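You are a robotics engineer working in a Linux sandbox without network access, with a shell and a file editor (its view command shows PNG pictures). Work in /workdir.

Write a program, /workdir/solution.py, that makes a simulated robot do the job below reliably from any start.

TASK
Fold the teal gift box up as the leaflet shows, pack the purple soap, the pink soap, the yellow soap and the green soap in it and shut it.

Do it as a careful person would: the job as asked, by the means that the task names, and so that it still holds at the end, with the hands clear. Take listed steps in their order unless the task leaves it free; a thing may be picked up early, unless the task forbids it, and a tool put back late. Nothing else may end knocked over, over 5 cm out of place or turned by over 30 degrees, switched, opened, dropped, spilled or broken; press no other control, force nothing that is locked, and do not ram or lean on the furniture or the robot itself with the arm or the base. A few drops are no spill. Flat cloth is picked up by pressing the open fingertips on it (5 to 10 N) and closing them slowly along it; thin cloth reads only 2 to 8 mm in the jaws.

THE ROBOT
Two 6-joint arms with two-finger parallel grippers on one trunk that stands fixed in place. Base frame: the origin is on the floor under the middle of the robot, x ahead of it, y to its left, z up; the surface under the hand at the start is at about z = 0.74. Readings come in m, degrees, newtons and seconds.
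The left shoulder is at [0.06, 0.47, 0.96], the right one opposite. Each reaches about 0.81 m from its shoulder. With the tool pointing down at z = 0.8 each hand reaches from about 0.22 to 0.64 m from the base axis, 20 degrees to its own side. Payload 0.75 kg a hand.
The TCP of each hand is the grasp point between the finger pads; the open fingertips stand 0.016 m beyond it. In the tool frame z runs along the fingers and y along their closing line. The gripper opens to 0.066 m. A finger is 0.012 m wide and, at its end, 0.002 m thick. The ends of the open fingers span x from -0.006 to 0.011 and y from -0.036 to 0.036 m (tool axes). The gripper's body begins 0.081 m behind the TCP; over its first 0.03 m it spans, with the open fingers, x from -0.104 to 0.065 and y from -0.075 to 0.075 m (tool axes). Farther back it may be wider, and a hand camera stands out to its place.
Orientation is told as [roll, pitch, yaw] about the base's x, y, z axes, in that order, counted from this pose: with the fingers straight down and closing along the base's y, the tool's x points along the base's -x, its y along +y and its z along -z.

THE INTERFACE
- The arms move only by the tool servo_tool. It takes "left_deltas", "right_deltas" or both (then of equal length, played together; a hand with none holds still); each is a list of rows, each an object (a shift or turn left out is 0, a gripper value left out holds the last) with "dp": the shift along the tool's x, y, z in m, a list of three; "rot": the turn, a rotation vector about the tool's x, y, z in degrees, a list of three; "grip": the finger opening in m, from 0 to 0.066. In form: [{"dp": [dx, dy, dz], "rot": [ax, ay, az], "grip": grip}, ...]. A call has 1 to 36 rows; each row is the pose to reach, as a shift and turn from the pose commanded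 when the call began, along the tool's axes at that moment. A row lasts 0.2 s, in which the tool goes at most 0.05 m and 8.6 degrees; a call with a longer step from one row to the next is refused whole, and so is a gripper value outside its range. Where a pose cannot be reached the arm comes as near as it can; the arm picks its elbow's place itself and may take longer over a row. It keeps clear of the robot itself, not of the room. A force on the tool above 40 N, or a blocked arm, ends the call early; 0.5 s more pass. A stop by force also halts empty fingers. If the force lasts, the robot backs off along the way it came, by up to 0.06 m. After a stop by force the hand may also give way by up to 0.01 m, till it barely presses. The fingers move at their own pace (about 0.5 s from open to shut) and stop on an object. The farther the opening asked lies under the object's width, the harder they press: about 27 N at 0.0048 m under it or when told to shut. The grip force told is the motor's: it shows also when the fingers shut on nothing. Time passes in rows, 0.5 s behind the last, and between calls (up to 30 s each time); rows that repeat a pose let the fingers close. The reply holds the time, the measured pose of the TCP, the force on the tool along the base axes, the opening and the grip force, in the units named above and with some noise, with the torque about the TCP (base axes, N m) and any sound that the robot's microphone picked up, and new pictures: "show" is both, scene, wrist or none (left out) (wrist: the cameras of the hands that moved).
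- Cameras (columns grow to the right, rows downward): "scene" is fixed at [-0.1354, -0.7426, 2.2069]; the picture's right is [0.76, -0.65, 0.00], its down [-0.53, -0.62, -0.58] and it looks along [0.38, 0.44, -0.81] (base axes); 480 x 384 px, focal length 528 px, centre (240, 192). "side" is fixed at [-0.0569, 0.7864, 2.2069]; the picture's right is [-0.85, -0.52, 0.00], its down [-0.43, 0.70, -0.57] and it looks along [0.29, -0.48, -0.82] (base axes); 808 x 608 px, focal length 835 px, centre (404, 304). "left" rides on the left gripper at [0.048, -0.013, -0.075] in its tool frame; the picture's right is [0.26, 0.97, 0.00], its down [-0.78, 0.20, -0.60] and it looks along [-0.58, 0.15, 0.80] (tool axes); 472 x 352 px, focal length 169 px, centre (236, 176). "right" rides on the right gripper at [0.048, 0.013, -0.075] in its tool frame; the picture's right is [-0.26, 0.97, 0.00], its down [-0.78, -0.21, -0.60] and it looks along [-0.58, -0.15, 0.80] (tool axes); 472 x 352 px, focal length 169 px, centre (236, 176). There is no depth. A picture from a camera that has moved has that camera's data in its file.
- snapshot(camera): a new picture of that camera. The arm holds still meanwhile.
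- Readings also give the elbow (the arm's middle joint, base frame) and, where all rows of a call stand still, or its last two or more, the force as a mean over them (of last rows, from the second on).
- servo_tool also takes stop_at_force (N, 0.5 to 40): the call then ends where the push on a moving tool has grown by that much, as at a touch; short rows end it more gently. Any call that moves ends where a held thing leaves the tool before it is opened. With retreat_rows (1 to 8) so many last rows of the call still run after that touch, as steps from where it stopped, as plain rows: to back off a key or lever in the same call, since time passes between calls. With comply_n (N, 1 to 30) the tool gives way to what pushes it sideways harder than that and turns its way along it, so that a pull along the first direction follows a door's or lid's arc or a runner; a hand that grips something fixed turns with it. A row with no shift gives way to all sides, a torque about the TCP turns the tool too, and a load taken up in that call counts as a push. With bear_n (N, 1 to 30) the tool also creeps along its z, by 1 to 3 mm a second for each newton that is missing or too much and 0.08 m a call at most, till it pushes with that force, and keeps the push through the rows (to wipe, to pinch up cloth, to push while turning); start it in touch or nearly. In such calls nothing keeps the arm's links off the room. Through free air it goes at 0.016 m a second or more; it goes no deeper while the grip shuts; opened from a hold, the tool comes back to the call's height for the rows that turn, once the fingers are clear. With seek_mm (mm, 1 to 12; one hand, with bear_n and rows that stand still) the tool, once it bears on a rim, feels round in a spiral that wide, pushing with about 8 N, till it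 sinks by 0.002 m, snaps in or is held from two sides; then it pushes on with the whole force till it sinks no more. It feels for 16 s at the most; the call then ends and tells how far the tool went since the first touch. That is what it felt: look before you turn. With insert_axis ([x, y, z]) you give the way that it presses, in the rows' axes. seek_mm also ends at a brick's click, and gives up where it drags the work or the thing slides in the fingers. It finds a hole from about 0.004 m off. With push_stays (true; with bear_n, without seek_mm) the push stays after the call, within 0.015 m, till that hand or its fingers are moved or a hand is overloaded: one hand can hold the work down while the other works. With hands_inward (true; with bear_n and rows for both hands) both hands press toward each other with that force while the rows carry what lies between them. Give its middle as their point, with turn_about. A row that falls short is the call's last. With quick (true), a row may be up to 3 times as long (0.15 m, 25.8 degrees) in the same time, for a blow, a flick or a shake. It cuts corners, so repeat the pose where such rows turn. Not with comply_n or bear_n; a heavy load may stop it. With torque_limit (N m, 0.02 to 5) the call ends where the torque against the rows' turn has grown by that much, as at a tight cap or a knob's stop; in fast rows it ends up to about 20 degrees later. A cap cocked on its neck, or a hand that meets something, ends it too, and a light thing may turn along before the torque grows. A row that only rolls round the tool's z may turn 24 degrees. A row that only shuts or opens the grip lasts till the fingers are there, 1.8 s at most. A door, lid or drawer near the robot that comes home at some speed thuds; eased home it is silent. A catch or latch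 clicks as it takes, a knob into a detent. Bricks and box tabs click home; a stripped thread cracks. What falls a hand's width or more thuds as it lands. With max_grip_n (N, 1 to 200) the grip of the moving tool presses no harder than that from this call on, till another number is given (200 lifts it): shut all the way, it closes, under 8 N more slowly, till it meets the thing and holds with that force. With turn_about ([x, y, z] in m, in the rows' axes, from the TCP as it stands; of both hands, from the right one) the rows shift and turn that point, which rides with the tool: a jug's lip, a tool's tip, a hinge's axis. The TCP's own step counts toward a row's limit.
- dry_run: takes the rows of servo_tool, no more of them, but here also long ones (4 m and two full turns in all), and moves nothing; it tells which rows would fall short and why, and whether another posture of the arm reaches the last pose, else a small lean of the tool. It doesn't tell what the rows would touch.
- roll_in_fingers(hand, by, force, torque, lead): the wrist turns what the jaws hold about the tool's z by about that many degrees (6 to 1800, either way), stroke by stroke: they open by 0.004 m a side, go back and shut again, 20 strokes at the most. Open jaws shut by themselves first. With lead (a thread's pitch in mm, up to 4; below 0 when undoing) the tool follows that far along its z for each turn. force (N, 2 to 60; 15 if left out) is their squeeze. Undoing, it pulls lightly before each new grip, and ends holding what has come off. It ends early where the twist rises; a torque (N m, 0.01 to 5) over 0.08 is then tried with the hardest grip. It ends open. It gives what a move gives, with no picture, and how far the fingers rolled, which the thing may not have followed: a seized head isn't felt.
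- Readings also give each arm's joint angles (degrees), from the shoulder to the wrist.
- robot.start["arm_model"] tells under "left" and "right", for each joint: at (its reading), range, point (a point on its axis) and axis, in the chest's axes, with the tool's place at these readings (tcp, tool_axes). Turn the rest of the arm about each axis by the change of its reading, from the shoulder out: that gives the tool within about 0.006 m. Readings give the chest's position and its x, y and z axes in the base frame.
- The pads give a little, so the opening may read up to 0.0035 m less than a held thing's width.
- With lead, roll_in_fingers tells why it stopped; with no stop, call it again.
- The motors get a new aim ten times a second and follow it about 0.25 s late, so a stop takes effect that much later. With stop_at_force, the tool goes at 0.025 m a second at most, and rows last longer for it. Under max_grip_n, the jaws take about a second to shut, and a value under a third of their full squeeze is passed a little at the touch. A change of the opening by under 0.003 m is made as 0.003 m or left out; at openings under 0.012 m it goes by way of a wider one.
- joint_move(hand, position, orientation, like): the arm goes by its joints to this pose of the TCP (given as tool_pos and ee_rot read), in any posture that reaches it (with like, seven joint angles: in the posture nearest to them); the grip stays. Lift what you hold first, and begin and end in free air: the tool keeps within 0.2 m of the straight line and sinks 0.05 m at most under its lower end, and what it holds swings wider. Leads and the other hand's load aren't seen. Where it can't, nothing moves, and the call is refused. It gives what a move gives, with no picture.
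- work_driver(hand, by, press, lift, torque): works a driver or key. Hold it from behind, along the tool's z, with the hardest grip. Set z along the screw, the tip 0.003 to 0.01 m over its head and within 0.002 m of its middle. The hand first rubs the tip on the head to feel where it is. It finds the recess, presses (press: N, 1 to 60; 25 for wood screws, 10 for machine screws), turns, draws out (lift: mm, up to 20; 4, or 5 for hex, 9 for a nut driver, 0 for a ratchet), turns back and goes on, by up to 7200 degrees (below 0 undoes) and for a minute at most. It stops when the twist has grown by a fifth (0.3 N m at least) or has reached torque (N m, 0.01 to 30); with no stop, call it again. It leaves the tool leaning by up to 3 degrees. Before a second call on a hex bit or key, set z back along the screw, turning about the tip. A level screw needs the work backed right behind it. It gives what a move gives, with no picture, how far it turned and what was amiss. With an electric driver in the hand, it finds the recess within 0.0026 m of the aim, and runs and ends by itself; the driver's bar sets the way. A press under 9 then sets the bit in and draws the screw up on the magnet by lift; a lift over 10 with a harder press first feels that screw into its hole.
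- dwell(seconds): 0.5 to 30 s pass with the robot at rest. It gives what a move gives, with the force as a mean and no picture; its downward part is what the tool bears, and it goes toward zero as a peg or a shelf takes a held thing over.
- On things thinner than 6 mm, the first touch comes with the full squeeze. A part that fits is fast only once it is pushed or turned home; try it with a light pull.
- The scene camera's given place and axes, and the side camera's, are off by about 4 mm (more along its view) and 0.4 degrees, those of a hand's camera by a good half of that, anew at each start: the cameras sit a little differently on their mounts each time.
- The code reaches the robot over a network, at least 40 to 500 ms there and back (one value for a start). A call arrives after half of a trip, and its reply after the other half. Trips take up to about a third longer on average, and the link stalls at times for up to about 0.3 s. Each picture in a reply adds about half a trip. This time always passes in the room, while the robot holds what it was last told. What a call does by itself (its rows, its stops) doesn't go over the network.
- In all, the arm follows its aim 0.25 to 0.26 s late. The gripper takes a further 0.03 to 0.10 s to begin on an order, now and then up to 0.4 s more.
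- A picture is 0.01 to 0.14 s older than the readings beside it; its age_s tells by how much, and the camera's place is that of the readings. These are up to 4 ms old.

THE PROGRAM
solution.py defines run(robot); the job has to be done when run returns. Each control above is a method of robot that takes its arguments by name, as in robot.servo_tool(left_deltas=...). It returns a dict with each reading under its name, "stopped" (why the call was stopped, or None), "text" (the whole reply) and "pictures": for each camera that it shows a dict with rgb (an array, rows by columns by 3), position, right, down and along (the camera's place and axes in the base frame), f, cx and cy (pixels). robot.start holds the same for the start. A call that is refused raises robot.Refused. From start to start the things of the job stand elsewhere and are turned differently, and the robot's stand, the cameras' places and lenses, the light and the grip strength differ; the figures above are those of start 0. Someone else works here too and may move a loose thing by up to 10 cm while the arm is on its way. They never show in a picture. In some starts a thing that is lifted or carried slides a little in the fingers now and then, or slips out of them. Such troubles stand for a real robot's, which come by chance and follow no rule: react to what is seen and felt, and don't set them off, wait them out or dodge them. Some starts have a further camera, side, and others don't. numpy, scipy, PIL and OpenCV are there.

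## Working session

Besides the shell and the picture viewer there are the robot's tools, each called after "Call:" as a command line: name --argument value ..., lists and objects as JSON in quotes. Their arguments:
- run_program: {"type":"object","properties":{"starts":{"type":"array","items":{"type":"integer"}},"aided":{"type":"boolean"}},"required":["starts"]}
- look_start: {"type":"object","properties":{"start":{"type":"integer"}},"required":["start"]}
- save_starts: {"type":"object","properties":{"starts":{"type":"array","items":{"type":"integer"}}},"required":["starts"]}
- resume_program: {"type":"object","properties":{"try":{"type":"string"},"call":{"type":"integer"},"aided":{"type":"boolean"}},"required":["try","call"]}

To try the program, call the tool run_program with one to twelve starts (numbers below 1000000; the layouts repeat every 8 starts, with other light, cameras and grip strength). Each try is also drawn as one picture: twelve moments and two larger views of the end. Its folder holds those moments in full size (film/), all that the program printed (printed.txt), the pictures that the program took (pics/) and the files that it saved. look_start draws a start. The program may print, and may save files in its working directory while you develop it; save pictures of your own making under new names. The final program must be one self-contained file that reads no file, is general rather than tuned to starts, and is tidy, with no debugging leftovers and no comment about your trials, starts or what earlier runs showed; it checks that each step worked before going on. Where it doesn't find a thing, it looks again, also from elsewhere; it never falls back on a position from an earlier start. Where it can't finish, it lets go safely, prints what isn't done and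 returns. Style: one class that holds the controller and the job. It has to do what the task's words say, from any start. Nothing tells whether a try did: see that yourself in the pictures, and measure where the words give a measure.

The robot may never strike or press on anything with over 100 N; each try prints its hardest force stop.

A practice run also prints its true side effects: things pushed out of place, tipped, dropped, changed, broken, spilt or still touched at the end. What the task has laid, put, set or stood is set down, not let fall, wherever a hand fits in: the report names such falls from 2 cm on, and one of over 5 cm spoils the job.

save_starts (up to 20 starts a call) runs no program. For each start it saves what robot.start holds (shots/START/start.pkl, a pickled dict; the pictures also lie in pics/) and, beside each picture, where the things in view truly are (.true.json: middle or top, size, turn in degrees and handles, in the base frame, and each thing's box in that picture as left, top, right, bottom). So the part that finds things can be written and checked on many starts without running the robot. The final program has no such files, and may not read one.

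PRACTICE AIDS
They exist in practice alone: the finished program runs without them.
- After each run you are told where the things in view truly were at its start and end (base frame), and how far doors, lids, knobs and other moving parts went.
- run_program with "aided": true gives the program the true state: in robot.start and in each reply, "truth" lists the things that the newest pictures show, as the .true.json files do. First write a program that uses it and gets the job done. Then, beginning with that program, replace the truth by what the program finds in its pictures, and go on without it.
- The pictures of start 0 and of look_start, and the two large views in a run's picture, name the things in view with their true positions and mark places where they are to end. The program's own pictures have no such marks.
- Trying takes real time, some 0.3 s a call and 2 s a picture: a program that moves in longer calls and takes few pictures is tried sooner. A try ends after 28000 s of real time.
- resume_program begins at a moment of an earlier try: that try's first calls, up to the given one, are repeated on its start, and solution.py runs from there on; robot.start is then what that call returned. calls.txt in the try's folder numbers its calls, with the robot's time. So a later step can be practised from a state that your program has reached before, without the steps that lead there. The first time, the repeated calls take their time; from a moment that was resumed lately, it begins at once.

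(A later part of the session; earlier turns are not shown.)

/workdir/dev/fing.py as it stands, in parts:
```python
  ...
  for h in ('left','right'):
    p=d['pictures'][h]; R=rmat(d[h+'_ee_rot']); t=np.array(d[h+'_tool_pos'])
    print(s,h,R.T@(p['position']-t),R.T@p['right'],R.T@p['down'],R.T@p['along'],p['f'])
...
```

```bash
cd /workdir
cat > dev/base0.py <<'E'
import numpy as np, pickle, cv2
from scipy.spatial.transform import Rotation as Rot
np.set_printoptions(precision=4,suppress=True,linewidth=200)
R0=np.diag([-1.,1,-1])
HANDS=('left','right')
def rmat(rpy): return Rot.from_euler('xyz',rpy,degrees=True).as_matrix()@R0
def rpy(R): return Rot.from_matrix(R@R0).as_euler('xyz',degrees=True)
def rot(axis,deg): return Rot.from_rotvec(np.radians(deg)*np.asarray(axis,float)/np.linalg.norm(axis)).as_matrix()
X,Y,Z=np.eye(3)
class Base:
    def __init__(s,robot):
        s.robot=robot; s.r=robot.start; s.log=[]
        s.cmd={h:s.read(h) for h in HANDS}
        s.keep(s.r,'start')
    def read(s,h): return np.array(s.r[h+'_tool_pos']),rmat(s.r[h+'_ee_rot'])
    def keep(s,r,tag=''):
        s.r=r; s.log.append(dict(tag=tag,r=dict(r),cmd=dict(s.cmd)))
        if r.get('stopped'): print('STOP',tag,r['stopped'])
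        for l in r['text'].split('\n'):
            if any(w in l for w in('reach','sound','clear','click','short','hear')): print('  >',tag,l[:200])
    def save(s): pickle.dump(s.log,open('log.pkl','wb'))
    def jm(s,h,p,R,tag=''):
        r=s.robot.joint_move(hand=h,position=[float(v) for v in p],orientation=[float(v) for v in rpy(R)])
        s.cmd[h]=(np.array(p),R); s.keep(r,tag)
    def go(s,paths,step=.03,turn=7,hold=1,show='none',tag='',**kw):
        n=max(len(v) for v in paths.values())
        paths={h:list(v)+[v[-1]]*(n-len(v)) for h,v in paths.items()}
        cur=dict(s.cmd); seq={h:[] for h in paths}
        for i in range(n):
            k=1
            for h in paths:
                p,R=paths[h][i][:2]
                k=max(k,int(np.ceil(np.linalg.norm(p-cur[h][0])/step)),int(np.ceil(np.degrees(Rot.from_matrix(cur[h][1].T@R).magnitude())/turn)))
            for h in paths:
                p,R=paths[h][i][:2]; g=paths[h][i][2] if len(paths[h][i])>2 else None
                rv=Rot.from_matrix(cur[h][1].T@R).as_rotvec()
                for j in range(1,k+1): seq[h].append((cur[h][0]+(p-cur[h][0])*j/k,cur[h][1]@Rot.from_rotvec(rv*j/k).as_matrix(),g))
                cur[h]=(np.array(p),R)
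        for h in seq: seq[h]+=[seq[h][-1]]*hold
        n=len(next(iter(seq.values())))
        for a in range(0,n,36):
            args={}
            for h in seq:
                p0,Ra=s.cmd[h]; rows=[]
                for p,R,g in seq[h][a:a+36]:
                    row={'dp':(Ra.T@(p-p0)).tolist(),'rot':Rot.from_matrix(Ra.T@R).as_rotvec(degrees=True).tolist()}
                    if g is not None: row['grip']=float(g)
                    rows.append(row)
                args[h+'_deltas']=rows
            r=s.robot.servo_tool(show=show if a+36>=n else 'none',**args,**kw)
            for h in seq: s.cmd[h]=seq[h][a:a+36][-1][:2]
            s.keep(r,tag)
            if r['stopped']:
                for h in seq: s.cmd[h]=s.read(h)
                break
        return r
    def snap(s,cam,tag=''):
        r=s.robot.snapshot(camera=cam)
        s.log.append(dict(tag=tag,r=dict(r),cmd=dict(s.cmd))); return r
    def things(s,r=None): return {t['name'].replace('teal gift box ',''):t for t in (r or s.r).get('truth',[])}
E
cat > dev/e1.py <<'E'
def run(robot):
    s=Base(robot)
    b=s.things()['teal gift box']; c=np.array(b['centre']); B=rot(Z,b['yaw']+90)
    for h,g in (('left',1),('right',-1)):
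        s.jm(h,[.33,g*.3,.95],rmat([0,0,0]),'home')
    for h,g in (('left',1),('right',-1)):
        for (x,y,z),yaw,tilt,roll in (((0,.13,.12),0,0,0),((0,.13,.06),-90,0,0),((0,.15,.05),-90,30,0),((-.05,.15,.04),-90,45,0),((.05,.13,.05),-45,30,0),((0,.05,.05),-45,20,0),
                                 ((.1,.1,.06),-45,40,0),((-.1,.1,.06),-45,0,0),((-.1,.05,.06),0,0,-30),((0,.1,.06),0,0,-40),((0,.1,.08),0,25,0),((-.05,.1,.08),45,0,0),((0,.13,.08),-135,0,0),((0,.13,.12),0,0,0)):
            R=B@rot(Z,g*yaw)@rot(X,g*roll)@rot(Y,-tilt)@R0
            s.go({h:[(c+B@[x,g*y,z],R,.066)]},show='wrist',hold=2,tag='cal')
            p,Rr=s.read(h)
            print(h[0],np.round(1000*(p-s.cmd[h][0]),1),np.round(Rot.from_matrix(Rr@R.T).as_rotvec(degrees=True),1))
        for yaw,tilt in((-90,0),(-90,40)):
            R=B@rot(Z,g*yaw)@rot(Y,-tilt)@R0
            p=c+B@[0,g*.08,.04]
            s.go({h:[(p,R,0)]},hold=3)
            zs=[]
            for z in np.arange(.026,.004,-.002):
                s.go({h:[(c+B@[0,g*.08,z],R,0)]},hold=1,tag='touch')
                zs.append((round(1000*z),round(1000*(s.read(h)[0][2]-c[2]),1),s.r[h+'_contact_force'][2]))
            print(zs)
            s.snap(h,'touched')
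            s.go({h:[(p,R,0)]})
        s.go({h:[(np.array([.33,g*.3,.95]),rmat([0,0,0]),.066)]})
    s.snap('scene');s.snap('side')
    s.save()
E
cat dev/base0.py dev/e1.py > solution.py
```

```text
(no output)
```

Call:
run_program --starts '[5]' --aided true

```text
start 5: the program ran to its end; ended at 177 s after 90 calls; force stops 1, the hardest at 40 N; side effects: none; picture: runs/003_start5/film.png
truly, at the start (base frame, m): teal gift box middle [0.403, 0.03, 0.741], turned -87.0 degrees; purple soap middle [0.4, 0.305, 0.749], turned -98.0 degrees; teal gift box inside top [0.404, 0.03, 0.743], turned -87.0 degrees; pink soap middle [0.583, 0.272, 0.749], turned -66.0 degrees; yellow soap middle [0.308, -0.215, 0.749], turned -73.0 degrees; green soap middle [0.587, -0.198, 0.749], turned -85.0 degrees; teal gift box right front ear middle [0.329, -0.106, 0.741], turned to 0.0 degrees (shut 90.0, open 0.0); teal gift box right side middle [0.41, -0.102, 0.741], turned to 0.0 degrees (shut 90.0, open 0.0); teal gift box left side middle [0.395, 0.162, 0.741], turned to 0.0 degrees (shut 90.0, open 0.0); teal gift box left front ear middle [0.314, 0.157, 0.741], turned to 0.0 degrees (shut 90.0, open 0.0); teal gift box front wall middle [0.323, 0.025, 0.741], turned to -0.0 degrees (shut 90.0, open 0.0); teal gift box wall top middle [0.299, 0.024, 0.741], turned to -0.0 degrees (shut 90.0, open 0.0); teal gift box left back ear middle [0.474, 0.166, 0.741], turned to 0.0 degrees (shut 90.0, open 0.0); teal gift box right back ear middle [0.489, -0.097, 0.741], turned to 0.0 degrees (shut 90.0, open 0.0); teal gift box inner wall middle [0.276, 0.023, 0.741], turned to -0.0 degrees (shut 90.0, open 0.0); teal gift box back wall middle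 [0.482, 0.034, 0.741], turned to -0.0 degrees (shut 90.0, open 0.0)
truly, at the end (base frame, m): teal gift box middle [0.408, 0.04, 0.742], turned -91.0 degrees; purple soap middle [0.4, 0.305, 0.749], turned -98.0 degrees; teal gift box inside top [0.41, 0.04, 0.743], turned -91.0 degrees; pink soap middle [0.583, 0.272, 0.749], turned -66.0 degrees; yellow soap middle [0.308, -0.215, 0.749], turned -73.0 degrees; green soap middle [0.587, -0.198, 0.749], turned -85.0 degrees; teal gift box left front ear middle [0.329, 0.173, 0.742], turned to 0.4 degrees (shut 90.0, open 0.0); teal gift box left side middle [0.41, 0.172, 0.742], turned to 0.0 degrees (shut 90.0, open 0.0); teal gift box right front ear middle [0.324, -0.091, 0.742], turned to 0.1 degrees (shut 90.0, open 0.0); teal gift box left back ear middle [0.489, 0.17, 0.742], turned to 0.4 degrees (shut 90.0, open 0.0); teal gift box right side middle [0.406, -0.092, 0.742], turned to 0.0 degrees (shut 90.0, open 0.0); teal gift box right back ear middle [0.485, -0.093, 0.742], turned to 0.0 degrees (shut 90.0, open 0.0); teal gift box front wall middle [0.328, 0.041, 0.742], turned to 0.0 degrees (shut 90.0, open 0.0); teal gift box wall top middle [0.305, 0.042, 0.742], turned to -0.0 degrees (shut 90.0, open 0.0); teal gift box inner wall middle [0.281, 0.042, 0.742], turned to -0.0 degrees (shut 90.0, open 0.0); teal gift box left lid wing middle [0.567, 0.159, 0.742], turned to 0.0 degrees (shut 90.0, open 0.0)
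truly, parts that move: teal gift box right front ear turns from 90 (shut) to 0 (open) degrees: 0 at the start, 0 to 0.1 on the way, 0.1 at the end; teal gift box right side turns from 90 (shut) to 0 (open) degrees: 0 at the start, 0 to 0 on the way, 0 at the end; teal gift box left side turns from 90 (shut) to 0 (open) degrees: 0 at the start, 0 to 0 on the way, 0 at the end; teal gift box left front ear turns from 90 (shut) to 0 (open) degrees: 0 at the start, 0 to 0.4 on the way, 0.4 at the end; teal gift box front wall turns from 90 (shut) to 0 (open) degrees: -0 at the start, -0 to -0 on the way, 0 at the end; teal gift box wall top turns from 90 (shut) to 0 (open) degrees: -0 at the start, -0 to -0 on the way, -0 at the end; teal gift box left back ear turns from 90 (shut) to 0 (open) degrees: 0 at the start, 0 to 0.4 on the way, 0.4 at the end; teal gift box right back ear turns from 90 (shut) to 0 (open) degrees: 0 at the start, 0 to 0 on the way, 0 at the end
.2]
l [-4.4  3.4 -5.4] [ 0.9  0.8 -0. ]
l [-3.5  4.1 -6.7] [ 0.6  0.9 -0.2]
l [-3.7  2.9 -6.6] [ 1.1  0.5 -0.6]
  > cal left hand out of reach, approached as far as the arm can: row 13 (row 13: joint 6 at its end (1 is at the shoulder); short by 0.0 m and 8.0 degrees)
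l [-28.4 -12.6  -5.6] [ -0.8   0.9 -98.1]
  > cal left hand out of reach, approached as far as the arm can: row 1 (row 1: joint 6 at its end (1 is at the shoulder); short by 0.002 m and 6.0 degrees)
l [-27.  -11.9 -45.3] [  1.4   0.7 127.4]
STOP  stopped in row 15 (left hand): the force on the tool passed its limit at 40 N (the readings are from after the stop); the commanded pose is now the measured one
[(26, np.float64(27.5), 2.9), (24, np.float64(26.2), 3.0), (22, np.float64(24.1), 5.1), (20, np.float64(22.2), 4.5), (18, np.float64(19.8), 4.4), (16, np.float64(18.8), 5.0), (14, np.float64(18.9), 8.4), (12, np.float64(18.6), 11.8), (10, np.float64(18.6), 12.5), (8, np.float64(18.6), 15.2), (6, np.float64(18.6), 18.1)]
[(26, np.float64(30.4), 4.7), (24, np.float64(28.5), 4.0), (22, np.float64(26.7), 5.1), (20, np.float64(23.7), 5.1), (18, np.float64(21.9), 4.7), (16, np.float64(21.7), 8.7), (14, np.float64(21.5), 10.4), (12, np.float64(21.1), 14.4), (10, np.float64(21.2), 15.6), (8, np.float64(21.4), 19.0), (6, np.float64(21.4), 21.5)]
r [-3.1 -5.1 -8.7] [-0.6  0.7 -0.1]
r [-1.3 -1.6 -5.5] [-0.4  0.6 -0.4]
r [ -5.7  -4.  -18.5] [-1.3  1.8  0. ]
r [ -4.   -3.9 -14.7] [-1.4  1.2 -0. ]
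r [-4.2 -5.1 -9.5] [-0.8  0.7 -0.3]
r [-4.4 -4.6 -9.7] [-1.   0.9  0.1]
r [ -3.   -4.1 -16.1] [-1.1  1.2 -0.2]
r [ -5.6  -8.5 -18.8] [-2.   1.5  0. ]
r [ -4.5  -5.1 -19. ] [-1.9  1.4  0. ]
r [-4.  -5.2 -8.6] [-1.1  1.1 -0.2]
r [-3.1 -4.4 -9.7] [-0.6  1.  -0.2]
r [-3.  -2.9 -8.6] [-0.8  0.6  0.2]
r [-4.5 -3.  -8. ] [-1.   0.9 -0.5]
r [ -5.6  -5.1 -23.5] [-1.9  2.   0.2]
[(26, np.float64(19.7), 7.6), (24, np.float64(19.5), 8.6), (22, np.float64(19.5), 11.2), (20, np.float64(19.3), 12.3), (18, np.float64(19.3), 14.5), (16, np.float64(19.4), 17.5), (14, np.float64(19.5), 19.5), (12, np.float64(19.4), 20.9), (10, np.float64(19.4), 23.9), (8, np.float64(19.3), 24.6), (6, np.float64(19.3), 26.5)]
[(26, np.float64(26.5), 14.5), (24, np.float64(26.4), 15.6), (22, np.float64(26.1), 17.3), (20, np.float64(26.0), 20.5), (18, np.float64(26.2), 21.5), (16, np.float64(26.1), 23.5), (14, np.float64(26.1), 24.2), (12, np.float64(26.0), 26.6), (10, np.float64(25.9), 27.9), (8, np.float64(25.8), 30.0), (6, np.float64(26.0), 31.5)]
```

```bash
cd /workdir; ls runs/*5/ ; cat runs/003*/printed.txt
```

```text
calls.txt
film
film.png
log.pkl
pics
printed.txt
solution.py
l [-3.5  4.2 -6.8] [ 0.8  0.8 -0.2]
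l [-1.1  1.1 -2. ] [0.2 0.4 0. ]
l [ -4.8   2.  -12.7] [ 1.2  1.6 -0.2]
l [-2.6  1.5 -5.4] [ 0.7  0.5 -0.2]
l [-4.5  4.5 -5.8] [0.6 0.5 0.1]
l [-4.2  3.8 -6.1] [ 0.5  0.3 -0.1]
l [-2.7  0.3 -6.3] [ 0.6  0.8 -0.3]
l [ -3.5   7.3 -12.5] [ 1.5  0.9 -0. ]
l [ -2.6   3.5 -12.9] [ 1.4  1.3 -0.2]
l [-4.4  3.4 -5.4] [ 0.9  0.8 -0. ]
l [-3.5  4.1 -6.7] [ 0.6  0.9 -0.2]
l [-3.7  2.9 -6.6] [ 1.1  0.5 -0.6]
  > cal left hand out of reach, approached as far as the arm can: row 13 (row 13: joint 6 at its end (1 is at the shoulder); short by 0.0 m and 8.0 degrees)
l [-28.4 -12.6  -5.6] [ -0.8   0.9 -98.1]
  > cal left hand out of reach, approached as far as the arm can: row 1 (row 1: joint 6 at its end (1 is at the shoulder); short by 0.002 m and 6.0 degrees)
l [-27.  -11.9 -45.3] [  1.4   0.7 127.4]
STOP  stopped in row 15 (left hand): the force on the tool passed its limit at 40 N (the readings are from after the stop); the commanded pose is now the measured one
[(26, np.float64(27.5), 2.9), (24, np.float64(26.2), 3.0), (22, np.float64(24.1), 5.1), (20, np.float64(22.2), 4.5), (18, np.float64(19.8), 4.4), (16, np.float64(18.8), 5.0), (14, np.float64(18.9), 8.4), (12, np.float64(18.6), 11.8), (10, np.float64(18.6), 12.5), (8, np.float64(18.6), 15.2), (6, np.float64(18.6), 18.1)]
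[(26, np.float64(30.4), 4.7), (24, np.float64(28.5), 4.0), (22, np.float64(26.7), 5.1), (20, np.float64(23.7), 5.1), (18, np.float64(21.9), 4.7), (16, np.float64(21.7), 8.7), (14, np.float64(21.5), 10.4), (12, np.float64(21.1), 14.4), (10, np.float64(21.2), 15.6), (8, np.float64(21.4), 19.0), (6, np.float64(21.4), 21.5)]
r [-3.1 -5.1 -8.7] [-0.6  0.7 -0.1]
r [-1.3 -1.6 -5.5] [-0.4  0.6 -0.4]
r [ -5.7  -4.  -18.5] [-1.3  1.8  0. ]
r [ -4.   -3.9 -14.7] [-1.4  1.2 -0. ]
r [-4.2 -5.1 -9.5] [-0.8  0.7 -0.3]
r [-4.4 -4.6 -9.7] [-1.   0.9  0.1]
r [ -3.   -4.1 -16.1] [-1.1  1.2 -0.2]
r [ -5.6  -8.5 -18.8] [-2.   1.5  0. ]
r [ -4.5  -5.1 -19. ] [-1.9  1.4  0. ]
r [-4.  -5.2 -8.6] [-1.1  1.1 -0.2]
r [-3.1 -4.4 -9.7] [-0.6  1.  -0.2]
r [-3.  -2.9 -8.6] [-0.8  0.6  0.2]
r [-4.5 -3.  -8. ] [-1.   0.9 -0.5]
r [ -5.6  -5.1 -23.5] [-1.9  2.   0.2]
[(26, np.float64(19.7), 7.6), (24, np.float64(19.5), 8.6), (22, np.float64(19.5), 11.2), (20, np.float64(19.3), 12.3), (18, np.float64(19.3), 14.5), (16, np.float64(19.4), 17.5), (14, np.float64(19.5), 19.5), (12, np.float64(19.4), 20.9), (10, np.float64(19.4), 23.9), (8, np.float64(19.3), 24.6), (6, np.float64(19.3), 26.5)]
[(26, np.float64(26.5), 14.5), (24, np.float64(26.4), 15.6), (22, np.float64(26.1), 17.3), (20, np.float64(26.0), 20.5), (18, np.float64(26.2), 21.5), (16, np.float64(26.1), 23.5), (14, np.float64(26.1), 24.2), (12, np.float64(26.0), 26.6), (10, np.float64(25.9), 27.9), (8, np.float64(25.8), 30.0), (6, np.float64(26.0), 31.5)]
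```

```bash
cd /workdir; cat > dev/model.py <<'E'
CARD=0.003
def mirror(pts): return [(x,-y) for x,y in pts[::-1]]
def both(pts): return pts+mirror(pts)
def _panels():
    P={'base':(None,None,None,both([(-.0592,.1114),(.0592,.1114)])),
       'front':('base',(-.0592,0),(0,1),both([(-.1002,.1114),(-.0592,.1114)])),
       'top':('front',(-.1002,0),(0,1),both([(-.1069,.109),(-.1002,.109)])),
       'inner':('top',(-.1069,0),(0,-1),None),
       'back':('base',(.0592,0),(0,-1),both([(.0592,.1114),(.1003,.1114)])),
       'lid':('back',(.1003,0),(0,-1),both([(.1003,.108),(.2087,.108)])),
       'tuck':('lid',(.2087,0),(0,-1),both([(.2087,.1017),(.2407,.091)]))}
    P['inner']=('top',(-.1069,0),(0,1),both([(-.145,.043),(-.1485,.045),(-.1485,.077),(-.145,.079),(-.145,.1067),(-.1069,.109)]))
    for k,g in (('left',1),('right',-1)):
        f=(lambda p:p) if g>0 else mirror
        P[k+' side']=('base',(0,g*.1114),(g,0),f([(-.0557,.1114),(-.0557,.1528),(.0557,.1528),(.0557,.1114)]))
        P[k+' front ear']=(k+' side',(-.0557,0),(0,1),f([(-.106,.1145),(-.106,.140),(-.086,.151),(-.0557,.151),(-.0557,.1145)]))
        P[k+' back ear']=(k+' side',(.0557,0),(0,-1),f([(.0557,.1145),(.0557,.151),(.086,.151),(.106,.140),(.106,.1145)]))
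        P[k+' wing']=('lid',(0,g*.107),(g,0),f([(.106,.107),(.1123,.121),(.1267,.1317),(.1443,.140),(.189,.140),(.2017,.107)]))
    return P
PANELS=_panels()
def panel_poses(ang):
    T={}
    for n,(par,piv,ax,_) in PANELS.items():
        if par is None: T[n]=(np.eye(3),np.zeros(3)); continue
        R=rot([*ax,0],ang.get(n,0.)); c=np.array([*piv,CARD/2]); Rp,tp=T[par]
        T[n]=(Rp@R,Rp@(c-R@c)+tp)
    return T
def project(cam,P):
    q=(P-cam['position'])@np.array([cam['right'],cam['down'],cam['along']]).T
    return np.array([cam['cx'],cam['cy']])+cam['f']*q[...,:2]/q[...,2:],q[...,2]
E
cat > dev/calfit.py <<'E'
import sys
exec(open('/workdir/dev/base0.py').read()); exec(open('/workdir/dev/model.py').read())
from scipy.optimize import least_squares
from scipy.ndimage import map_coordinates
def boxpose(truth):
    th={t['name'].replace('teal gift box ',''):t for t in truth}
    if 'teal gift box' not in th: return None
    A=[[0,0]];Bp=[th['teal gift box']['centre'][:2]]
    ref={'left side':(0,.1114),'right side':(0,-.1114),'front wall':(-.0592,0),'back wall':(.0592,0),'wall top':(-.1002,0),'inner wall':(-.1069,0),'lid':(.1003,0),'left front ear':(-.0557,.1327),'right front ear':(-.0557,-.1327),'left back ear':(.0557,.1327),'right back ear':(.0557,-.1327),'left lid wing':(.1545,.107),'right lid wing':(.1545,-.107)}
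    for n,v in ref.items():
        if n in th and abs(th[n]['now'])<2: A.append(v);Bp.append(th[n]['pivot'][:2])
    A=np.array(A);Bp=np.array(Bp);a=A-A.mean(0);b=Bp-Bp.mean(0)
    yaw=np.degrees(np.arctan2((a[:,0]*b[:,1]-a[:,1]*b[:,0]).sum(),(a*b).sum()))
    R=rot(Z,yaw); t=np.r_[Bp.mean(0)-R[:2,:2]@A.mean(0),.74]
    return R,t
def outline(step=.004):
    k=4000; m=np.zeros((2400,2400),np.uint8)
    for n,p in PANELS.items(): cv2.fillPoly(m,[np.round((np.array(p[3])+.3)*k).astype(np.int32)],1)
    pts=[];nr=[];nm=[]
    for n,p in PANELS.items():
        v=np.array(p[3])
        for i in range(len(v)):
            a,b=v[i],v[(i+1)%len(v)];L=np.linalg.norm(b-a);d=(b-a)/L;nn=np.array([-d[1],d[0]])
            for u in np.arange(.002,L-.0019,step):
                q=a+d*u; 
                if any(m[int((q[1]+nn[1]*e+.3)*k),int((q[0]+nn[0]*e+.3)*k)] for e in(.001,.005)): continue
                pts.append([*q,0]);nr.append([*nn,0]);nm.append((n,i))
    return np.array(pts),np.array(nr),nm
OP,ON,ONM=outline()
def feats(rgb):
    f=rgb.astype(np.float32); s=f.sum(2)+30
    wood=(f[...,0]-f[...,2])/s
    teal=(np.minimum(f[...,1],f[...,2])-f[...,0])/s
    return teal,wood
def fitcam(cam,Rb,tb,dbg=None):
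    teal,wood=feats(cam['rgb']); red=cam['rgb'][...,0].astype(np.float32)
    A0=np.array([cam['right'],cam['down'],cam['along']]); 
    def mk(x): 
        A=A0@Rot.from_rotvec(x[3:]).as_matrix().T
        return dict(cam,position=cam['position']+x[:3],right=A[0],down=A[1],along=A[2])
    x=np.zeros(6)
    for W in (25,25,15,8,4,3,3):
        c=mk(x); P=OP@Rb.T+tb; N=ON@Rb.T
        P[:,2]+=np.where(((c['position']-P)*N).sum(1)>0,0,CARD)
        uv,z=project(c,P); T=np.cross(N,Z); t=project(c,P+T*.001)[0]-uv; n=np.stack([-t[:,1],t[:,0]],1); n/=np.linalg.norm(n,axis=1)[:,None]
        n*=np.sign(((project(c,P+N*.001)[0]-uv)*n).sum(1))[:,None]
        ss=np.arange(-W-4,W+4.01,.5); q=uv[:,None]+ss[None,:,None]*n[:,None]-.5
        smp=lambda im:map_coordinates(im,[q[...,1],q[...,0]],order=1,cval=np.nan)
        Tt,Rd=smp(teal),smp(red); 
        g=np.nan_to_num(Rd[:,10:-6]-Rd[:,6:-10]); ok=(np.nan_to_num(Tt[:,:-16])>.08)&(np.nan_to_num(Tt[:,16:],nan=1)<.02)&(np.nan_to_num(Rd[:,16:])>95)
        g=g*ok; j=g.argmax(1); r=np.arange(len(j)); good=(g[r,j]>20)&(z>.02)&(j>0)&(j<g.shape[1]-1)
        jj=np.clip(j,1,g.shape[1]-2); a,b,cc=g[r,jj-1],g[r,jj],g[r,jj+1]
        off=ss[8:-8][jj]+.5*np.clip(.5*(a-cc)/(a-2*b+cc-1e-6),-1,1)
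        tgt=uv+off[:,None]*n
        if good.sum()<20: return None
        f=lambda x:np.r_[((project(mk(x),P[good])[0]-tgt[good])*n[good]).sum(1),x[:3]/.03,x[3:]/.2]
        sol=least_squares(f,x,loss='cauchy',f_scale=W/6,x_scale=[.001]*3+[.005]*3); x=sol.x
    res=f(x)[:-6]
    if dbg is not None:
        im=cv2.resize(cam['rgb'],None,fx=2,fy=2,interpolation=cv2.INTER_CUBIC)
        for u,gd in zip(project(mk(x),P)[0],good):
            if np.all(abs(u)<2000): cv2.circle(im,tuple(np.round(2*u-.5).astype(int)),1,(255,0,0) if gd else (255,255,0),-1)
        dbg.append(im)
    cov=np.linalg.inv(sol.jac.T@sol.jac)*.3**2
    mmpp=.001/np.abs(((project(c,P+N*.001)[0]-uv)*n).sum(1))
    return dict(cam=mk(x),x=x,n=good.sum(),rms=np.median(abs(res)),sd=np.sqrt(np.diag(cov)),cov=cov,res=dict(zip(np.nonzero(good)[0],-res*mmpp[good])))
if __name__=='__main__':
    log=pickle.load(open(sys.argv[1]+'/log.pkl','rb')); dbg=[]; out=[]
    for e in log:
        r=e['r']
        for h,cam in r.get('pictures',{}).items():
            bp=boxpose(r['truth'])
            if bp is None: continue
            o=fitcam(cam,*bp,dbg)
            if o is None: print(h,'fail'); continue
            print(e['tag'],h,o['n'],round(o['rms'],2),np.round(o['x'][:3]*1000,1),np.round(np.degrees(o['x'][3:]),1),'sd',np.round(o['sd'][:3]*1000,1),r.get(h+'_joint angles'))
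            out.append((e,h,o))
    pickle.dump(out,open(sys.argv[1]+'/cal.pkl','wb'))
    d=[m for m in dbg if m.shape==(704,944,3)]
    cv2.imwrite('/tmp/a.png',np.vstack([np.hstack(d[2:4]),np.hstack([d[5],d[8]])])[...,::-1])
E
python3 dev/calfit.py runs/003_start5
```

```text
start scene 285 0.13 [5.5 0.7 1.2] [-0.3 -0.  -0.3] sd [1.4 0.6 0.9] None
start right 188 0.12 [ 9.9 -2.7 -4.9] [-3.6 -1.7  4.9] sd [0.6 0.7 0.6] [52.3, 18.2, 0.0, 75.3, 0.2, 87.5, 52.1]
start left 178 0.13 [ 3.2  3.4 -4.3] [-0.4 -0.5  1.3] sd [0.8 0.5 0.7] [41.0, 8.9, 0.0, 86.1, 0.0, 86.0, 40.7]
start side 297 0.12 [ 2.9 -3.6 -7.4] [0.1 0.2 0.2] sd [1.  0.3 0.5] None
cal left 121 0.11 [ 1.7 -1.7  1.5] [0.1 0.1 1.2] sd [0.7 0.6 1.3] [42.6, 27.8, 0.0, 90.8, 0.1, 62.5, 45.4]
cal left 224 0.18 [ 1.  -1.6 -2.9] [ 0.1 -0.4  0.9] sd [0.2 0.1 0.1] [42.6, 33.7, 0.0, 92.7, 0.1, 54.1, -44.5]
cal left 209 0.15 [ 0.  -2.6 -2.5] [0.2 0.5 0.5] sd [0.3 0.1 0.1] [30.2, 29.5, 0.0, 113.0, 50.5, 32.6, -98.9]
cal left 168 0.18 [-1.1 -3.5 -2.6] [-0.   0.9  0.2] sd [0.2 0.2 0.1] [28.8, 28.9, 0.0, 127.7, 94.3, 36.8, -144.7]
cal left 121 0.13 [ 1.  -2.9 -0.6] [-0.5  0.4  0.4] sd [0.8 0.1 0.9] [37.7, 29.6, 0.0, 111.0, 10.6, 10.5, -14.2]
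cal left 136 0.16 [-1.1 -4.5  0.2] [-0.2  0.2  1. ] sd [0.4 0.4 0.3] [50.0, 35.1, 0.0, 96.2, -5.6, 29.6, 12.2]
cal left 114 0.17 [ 1.9 -3.4 -1.8] [-0.7  0.5  0.1] sd [0.2 0.1 0.3] [36.1, 35.1, 0.0, 102.4, 46.6, 5.4, -51.3]
cal left 180 0.15 [-0.3 -2.3 -1.5] [ 0.1 -0.4  0.8] sd [0.1 0.1 0.2] [55.3, 29.2, 0.0, 103.8, -0.2, 48.9, 13.4]
cal left 231 0.14 [-0.6 -2.7 -1.2] [-0.1  0.4  0.6] sd [0.1 0.1 0.1] [51.4, 27.7, 0.0, 113.7, 49.1, 22.9, 11.2]
cal left 155 0.12 [-0.4 -2.6 -1.4] [0.1 0.8 0.4] sd [0.7 0.2 0.4] [32.6, 31.0, 0.0, 110.9, 69.2, 33.7, -22.5]
cal left 124 0.11 [ 0.8 -4.3  1.1] [-0.6 -0.2  1. ] sd [0.2 0.5 0.5] [53.5, 29.2, 0.0, 101.6, -32.2, 40.3, 79.3]
cal left 92 0.21 [6.1 2.9 2.9] [-1.7  0.3  1.4] sd [0.5 0.6 0.4] [50.3, 30.4, 0.0, 95.2, -0.4, 55.5, 97.9]
cal left 77 0.09 [17.9  5.1 -6.1] [-0.6  3.7  3. ] sd [0.5 0.4 0.5] [46.1, 30.6, 0.0, 94.6, 0.8, 55.7, 175.5]
cal left 74 0.13 [20.1  2.6 -2.1] [-0.1  3.2  2.8] sd [1.8 2.2 3.6] [45.8, 30.6, 0.0, 94.5, 1.2, 55.7, 175.4]
touched left 103 0.17 [-0.9 -1.7 -2.2] [ 0.2 -0.4  1. ] sd [0.2 0.1 0.1] None
touched left 61 0.1 [ 0.5 -2.  -0.9] [0.2 0.9 0.2] sd [3.3 2.9 0.8] None
cal right 142 0.08 [ 7.9 -1.  -1.9] [-3.8 -0.7  5.8] sd [0.5 0.4 0.7] [46.5, 37.1, 0.0, 74.8, 0.1, 69.1, 43.5]
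cal right 232 0.19 [ 9.6  6.3 -1.8] [-3.5 -1.3  6.5] sd [0.2 0.1 0.1] [46.6, 42.7, 0.0, 76.2, 0.1, 61.9, -46.2]
cal right 171 0.17 [ 3.8  8.6 -4.3] [-2.2 -2.   7.5] sd [0.3 0.1 0.2] [35.1, 36.9, 0.0, 99.3, 43.9, 37.5, -91.5]
cal right 115 0.15 [ 0.1  9.1 -0.9] [-1.  -2.6  7.2] sd [1.1 0.6 0.4] [33.9, 35.1, 0.0, 115.2, 83.9, 37.2, -132.5]
cal right 122 0.11 [ 6.6  4.5 -2.2] [-4.3 -1.8  6.9] sd [0.6 0.1 0.5] [41.8, 36.9, 0.0, 97.0, 9.5, 17.7, -14.2]
cal right 142 0.13 [ 7.4  2.7 -2.5] [-4.2 -2.4  6.5] sd [0.3 0.4 0.2] [53.1, 43.1, 0.0, 80.8, -2.6, 37.5, 6.8]
cal right 110 0.11 [ 4.8  5.9 -3.3] [-4.6 -2.3  6.9] sd [0.3 0.1 0.3] [40.5, 43.3, 0.0, 87.5, 22.6, 12.0, -27.8]
cal right 187 0.14 [ 9.5  0.6 -3.4] [-3.1 -1.5  6.9] sd [0.1 0.1 0.2] [57.8, 36.8, 0.0, 90.8, 0.2, 55.0, 9.6]
cal right 234 0.15 [ 0.2 -0.6 -8.7] [-2.2 -2.5  7.6] sd [0.  0.1 0.1] [54.0, 34.4, 0.0, 101.6, 41.4, 28.5, 17.2]
cal right 165 0.13 [-1.1  2.5 -8.5] [-2.1 -2.5  7.4] sd [0.6 0.1 0.3] [37.3, 38.2, 0.0, 96.7, 59.6, 37.7, -11.7]
cal right 119 0.08 [6.2 2.3 0.4] [-5.  -1.8  5.6] sd [1.1 1.  1.5] [56.2, 36.7, 0.0, 88.0, -28.2, 44.4, 71.7]
cal right 106 0.21 [ 8.2 -6.1 -1.2] [-1.6 -0.4  5.7] sd [0.5 0.4 0.4] [53.2, 38.6, 0.0, 80.3, 0.0, 62.1, 94.9]
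cal right 153 0.13 [5.  9.1 0.2] [-3.8 -1.5  6.2] sd [0.3 0.1 0.2] [46.8, 40.8, 0.0, 76.1, -0.1, 64.5, -90.7]
cal right 130 0.12 [ 7.1 -0.8 -3.2] [-3.8 -0.8  5.9] sd [0.6 0.4 0.6] [46.6, 39.2, 0.0, 74.0, 0.1, 69.7, 43.3]
touched right 63 0.07 [ 8.7  6.3 -0.4] [-3.8 -1.5  6.1] sd [0.3 0.1 0.1] None
touched right 49 0.09 [ 5.4  5.4 -1.5] [-2.  -2.6  7.1] sd [1.1 0.8 0.5] None
 scene 227 0.15 [8.4 1.4 2.8] [-0.3  0.1 -0.4] sd [1.8 1.  1. ] None
 side 226 0.1 [  5.8  -5.4 -17.7] [0.5 0.3 0.2] sd [1.1 0.4 1.1] None
```

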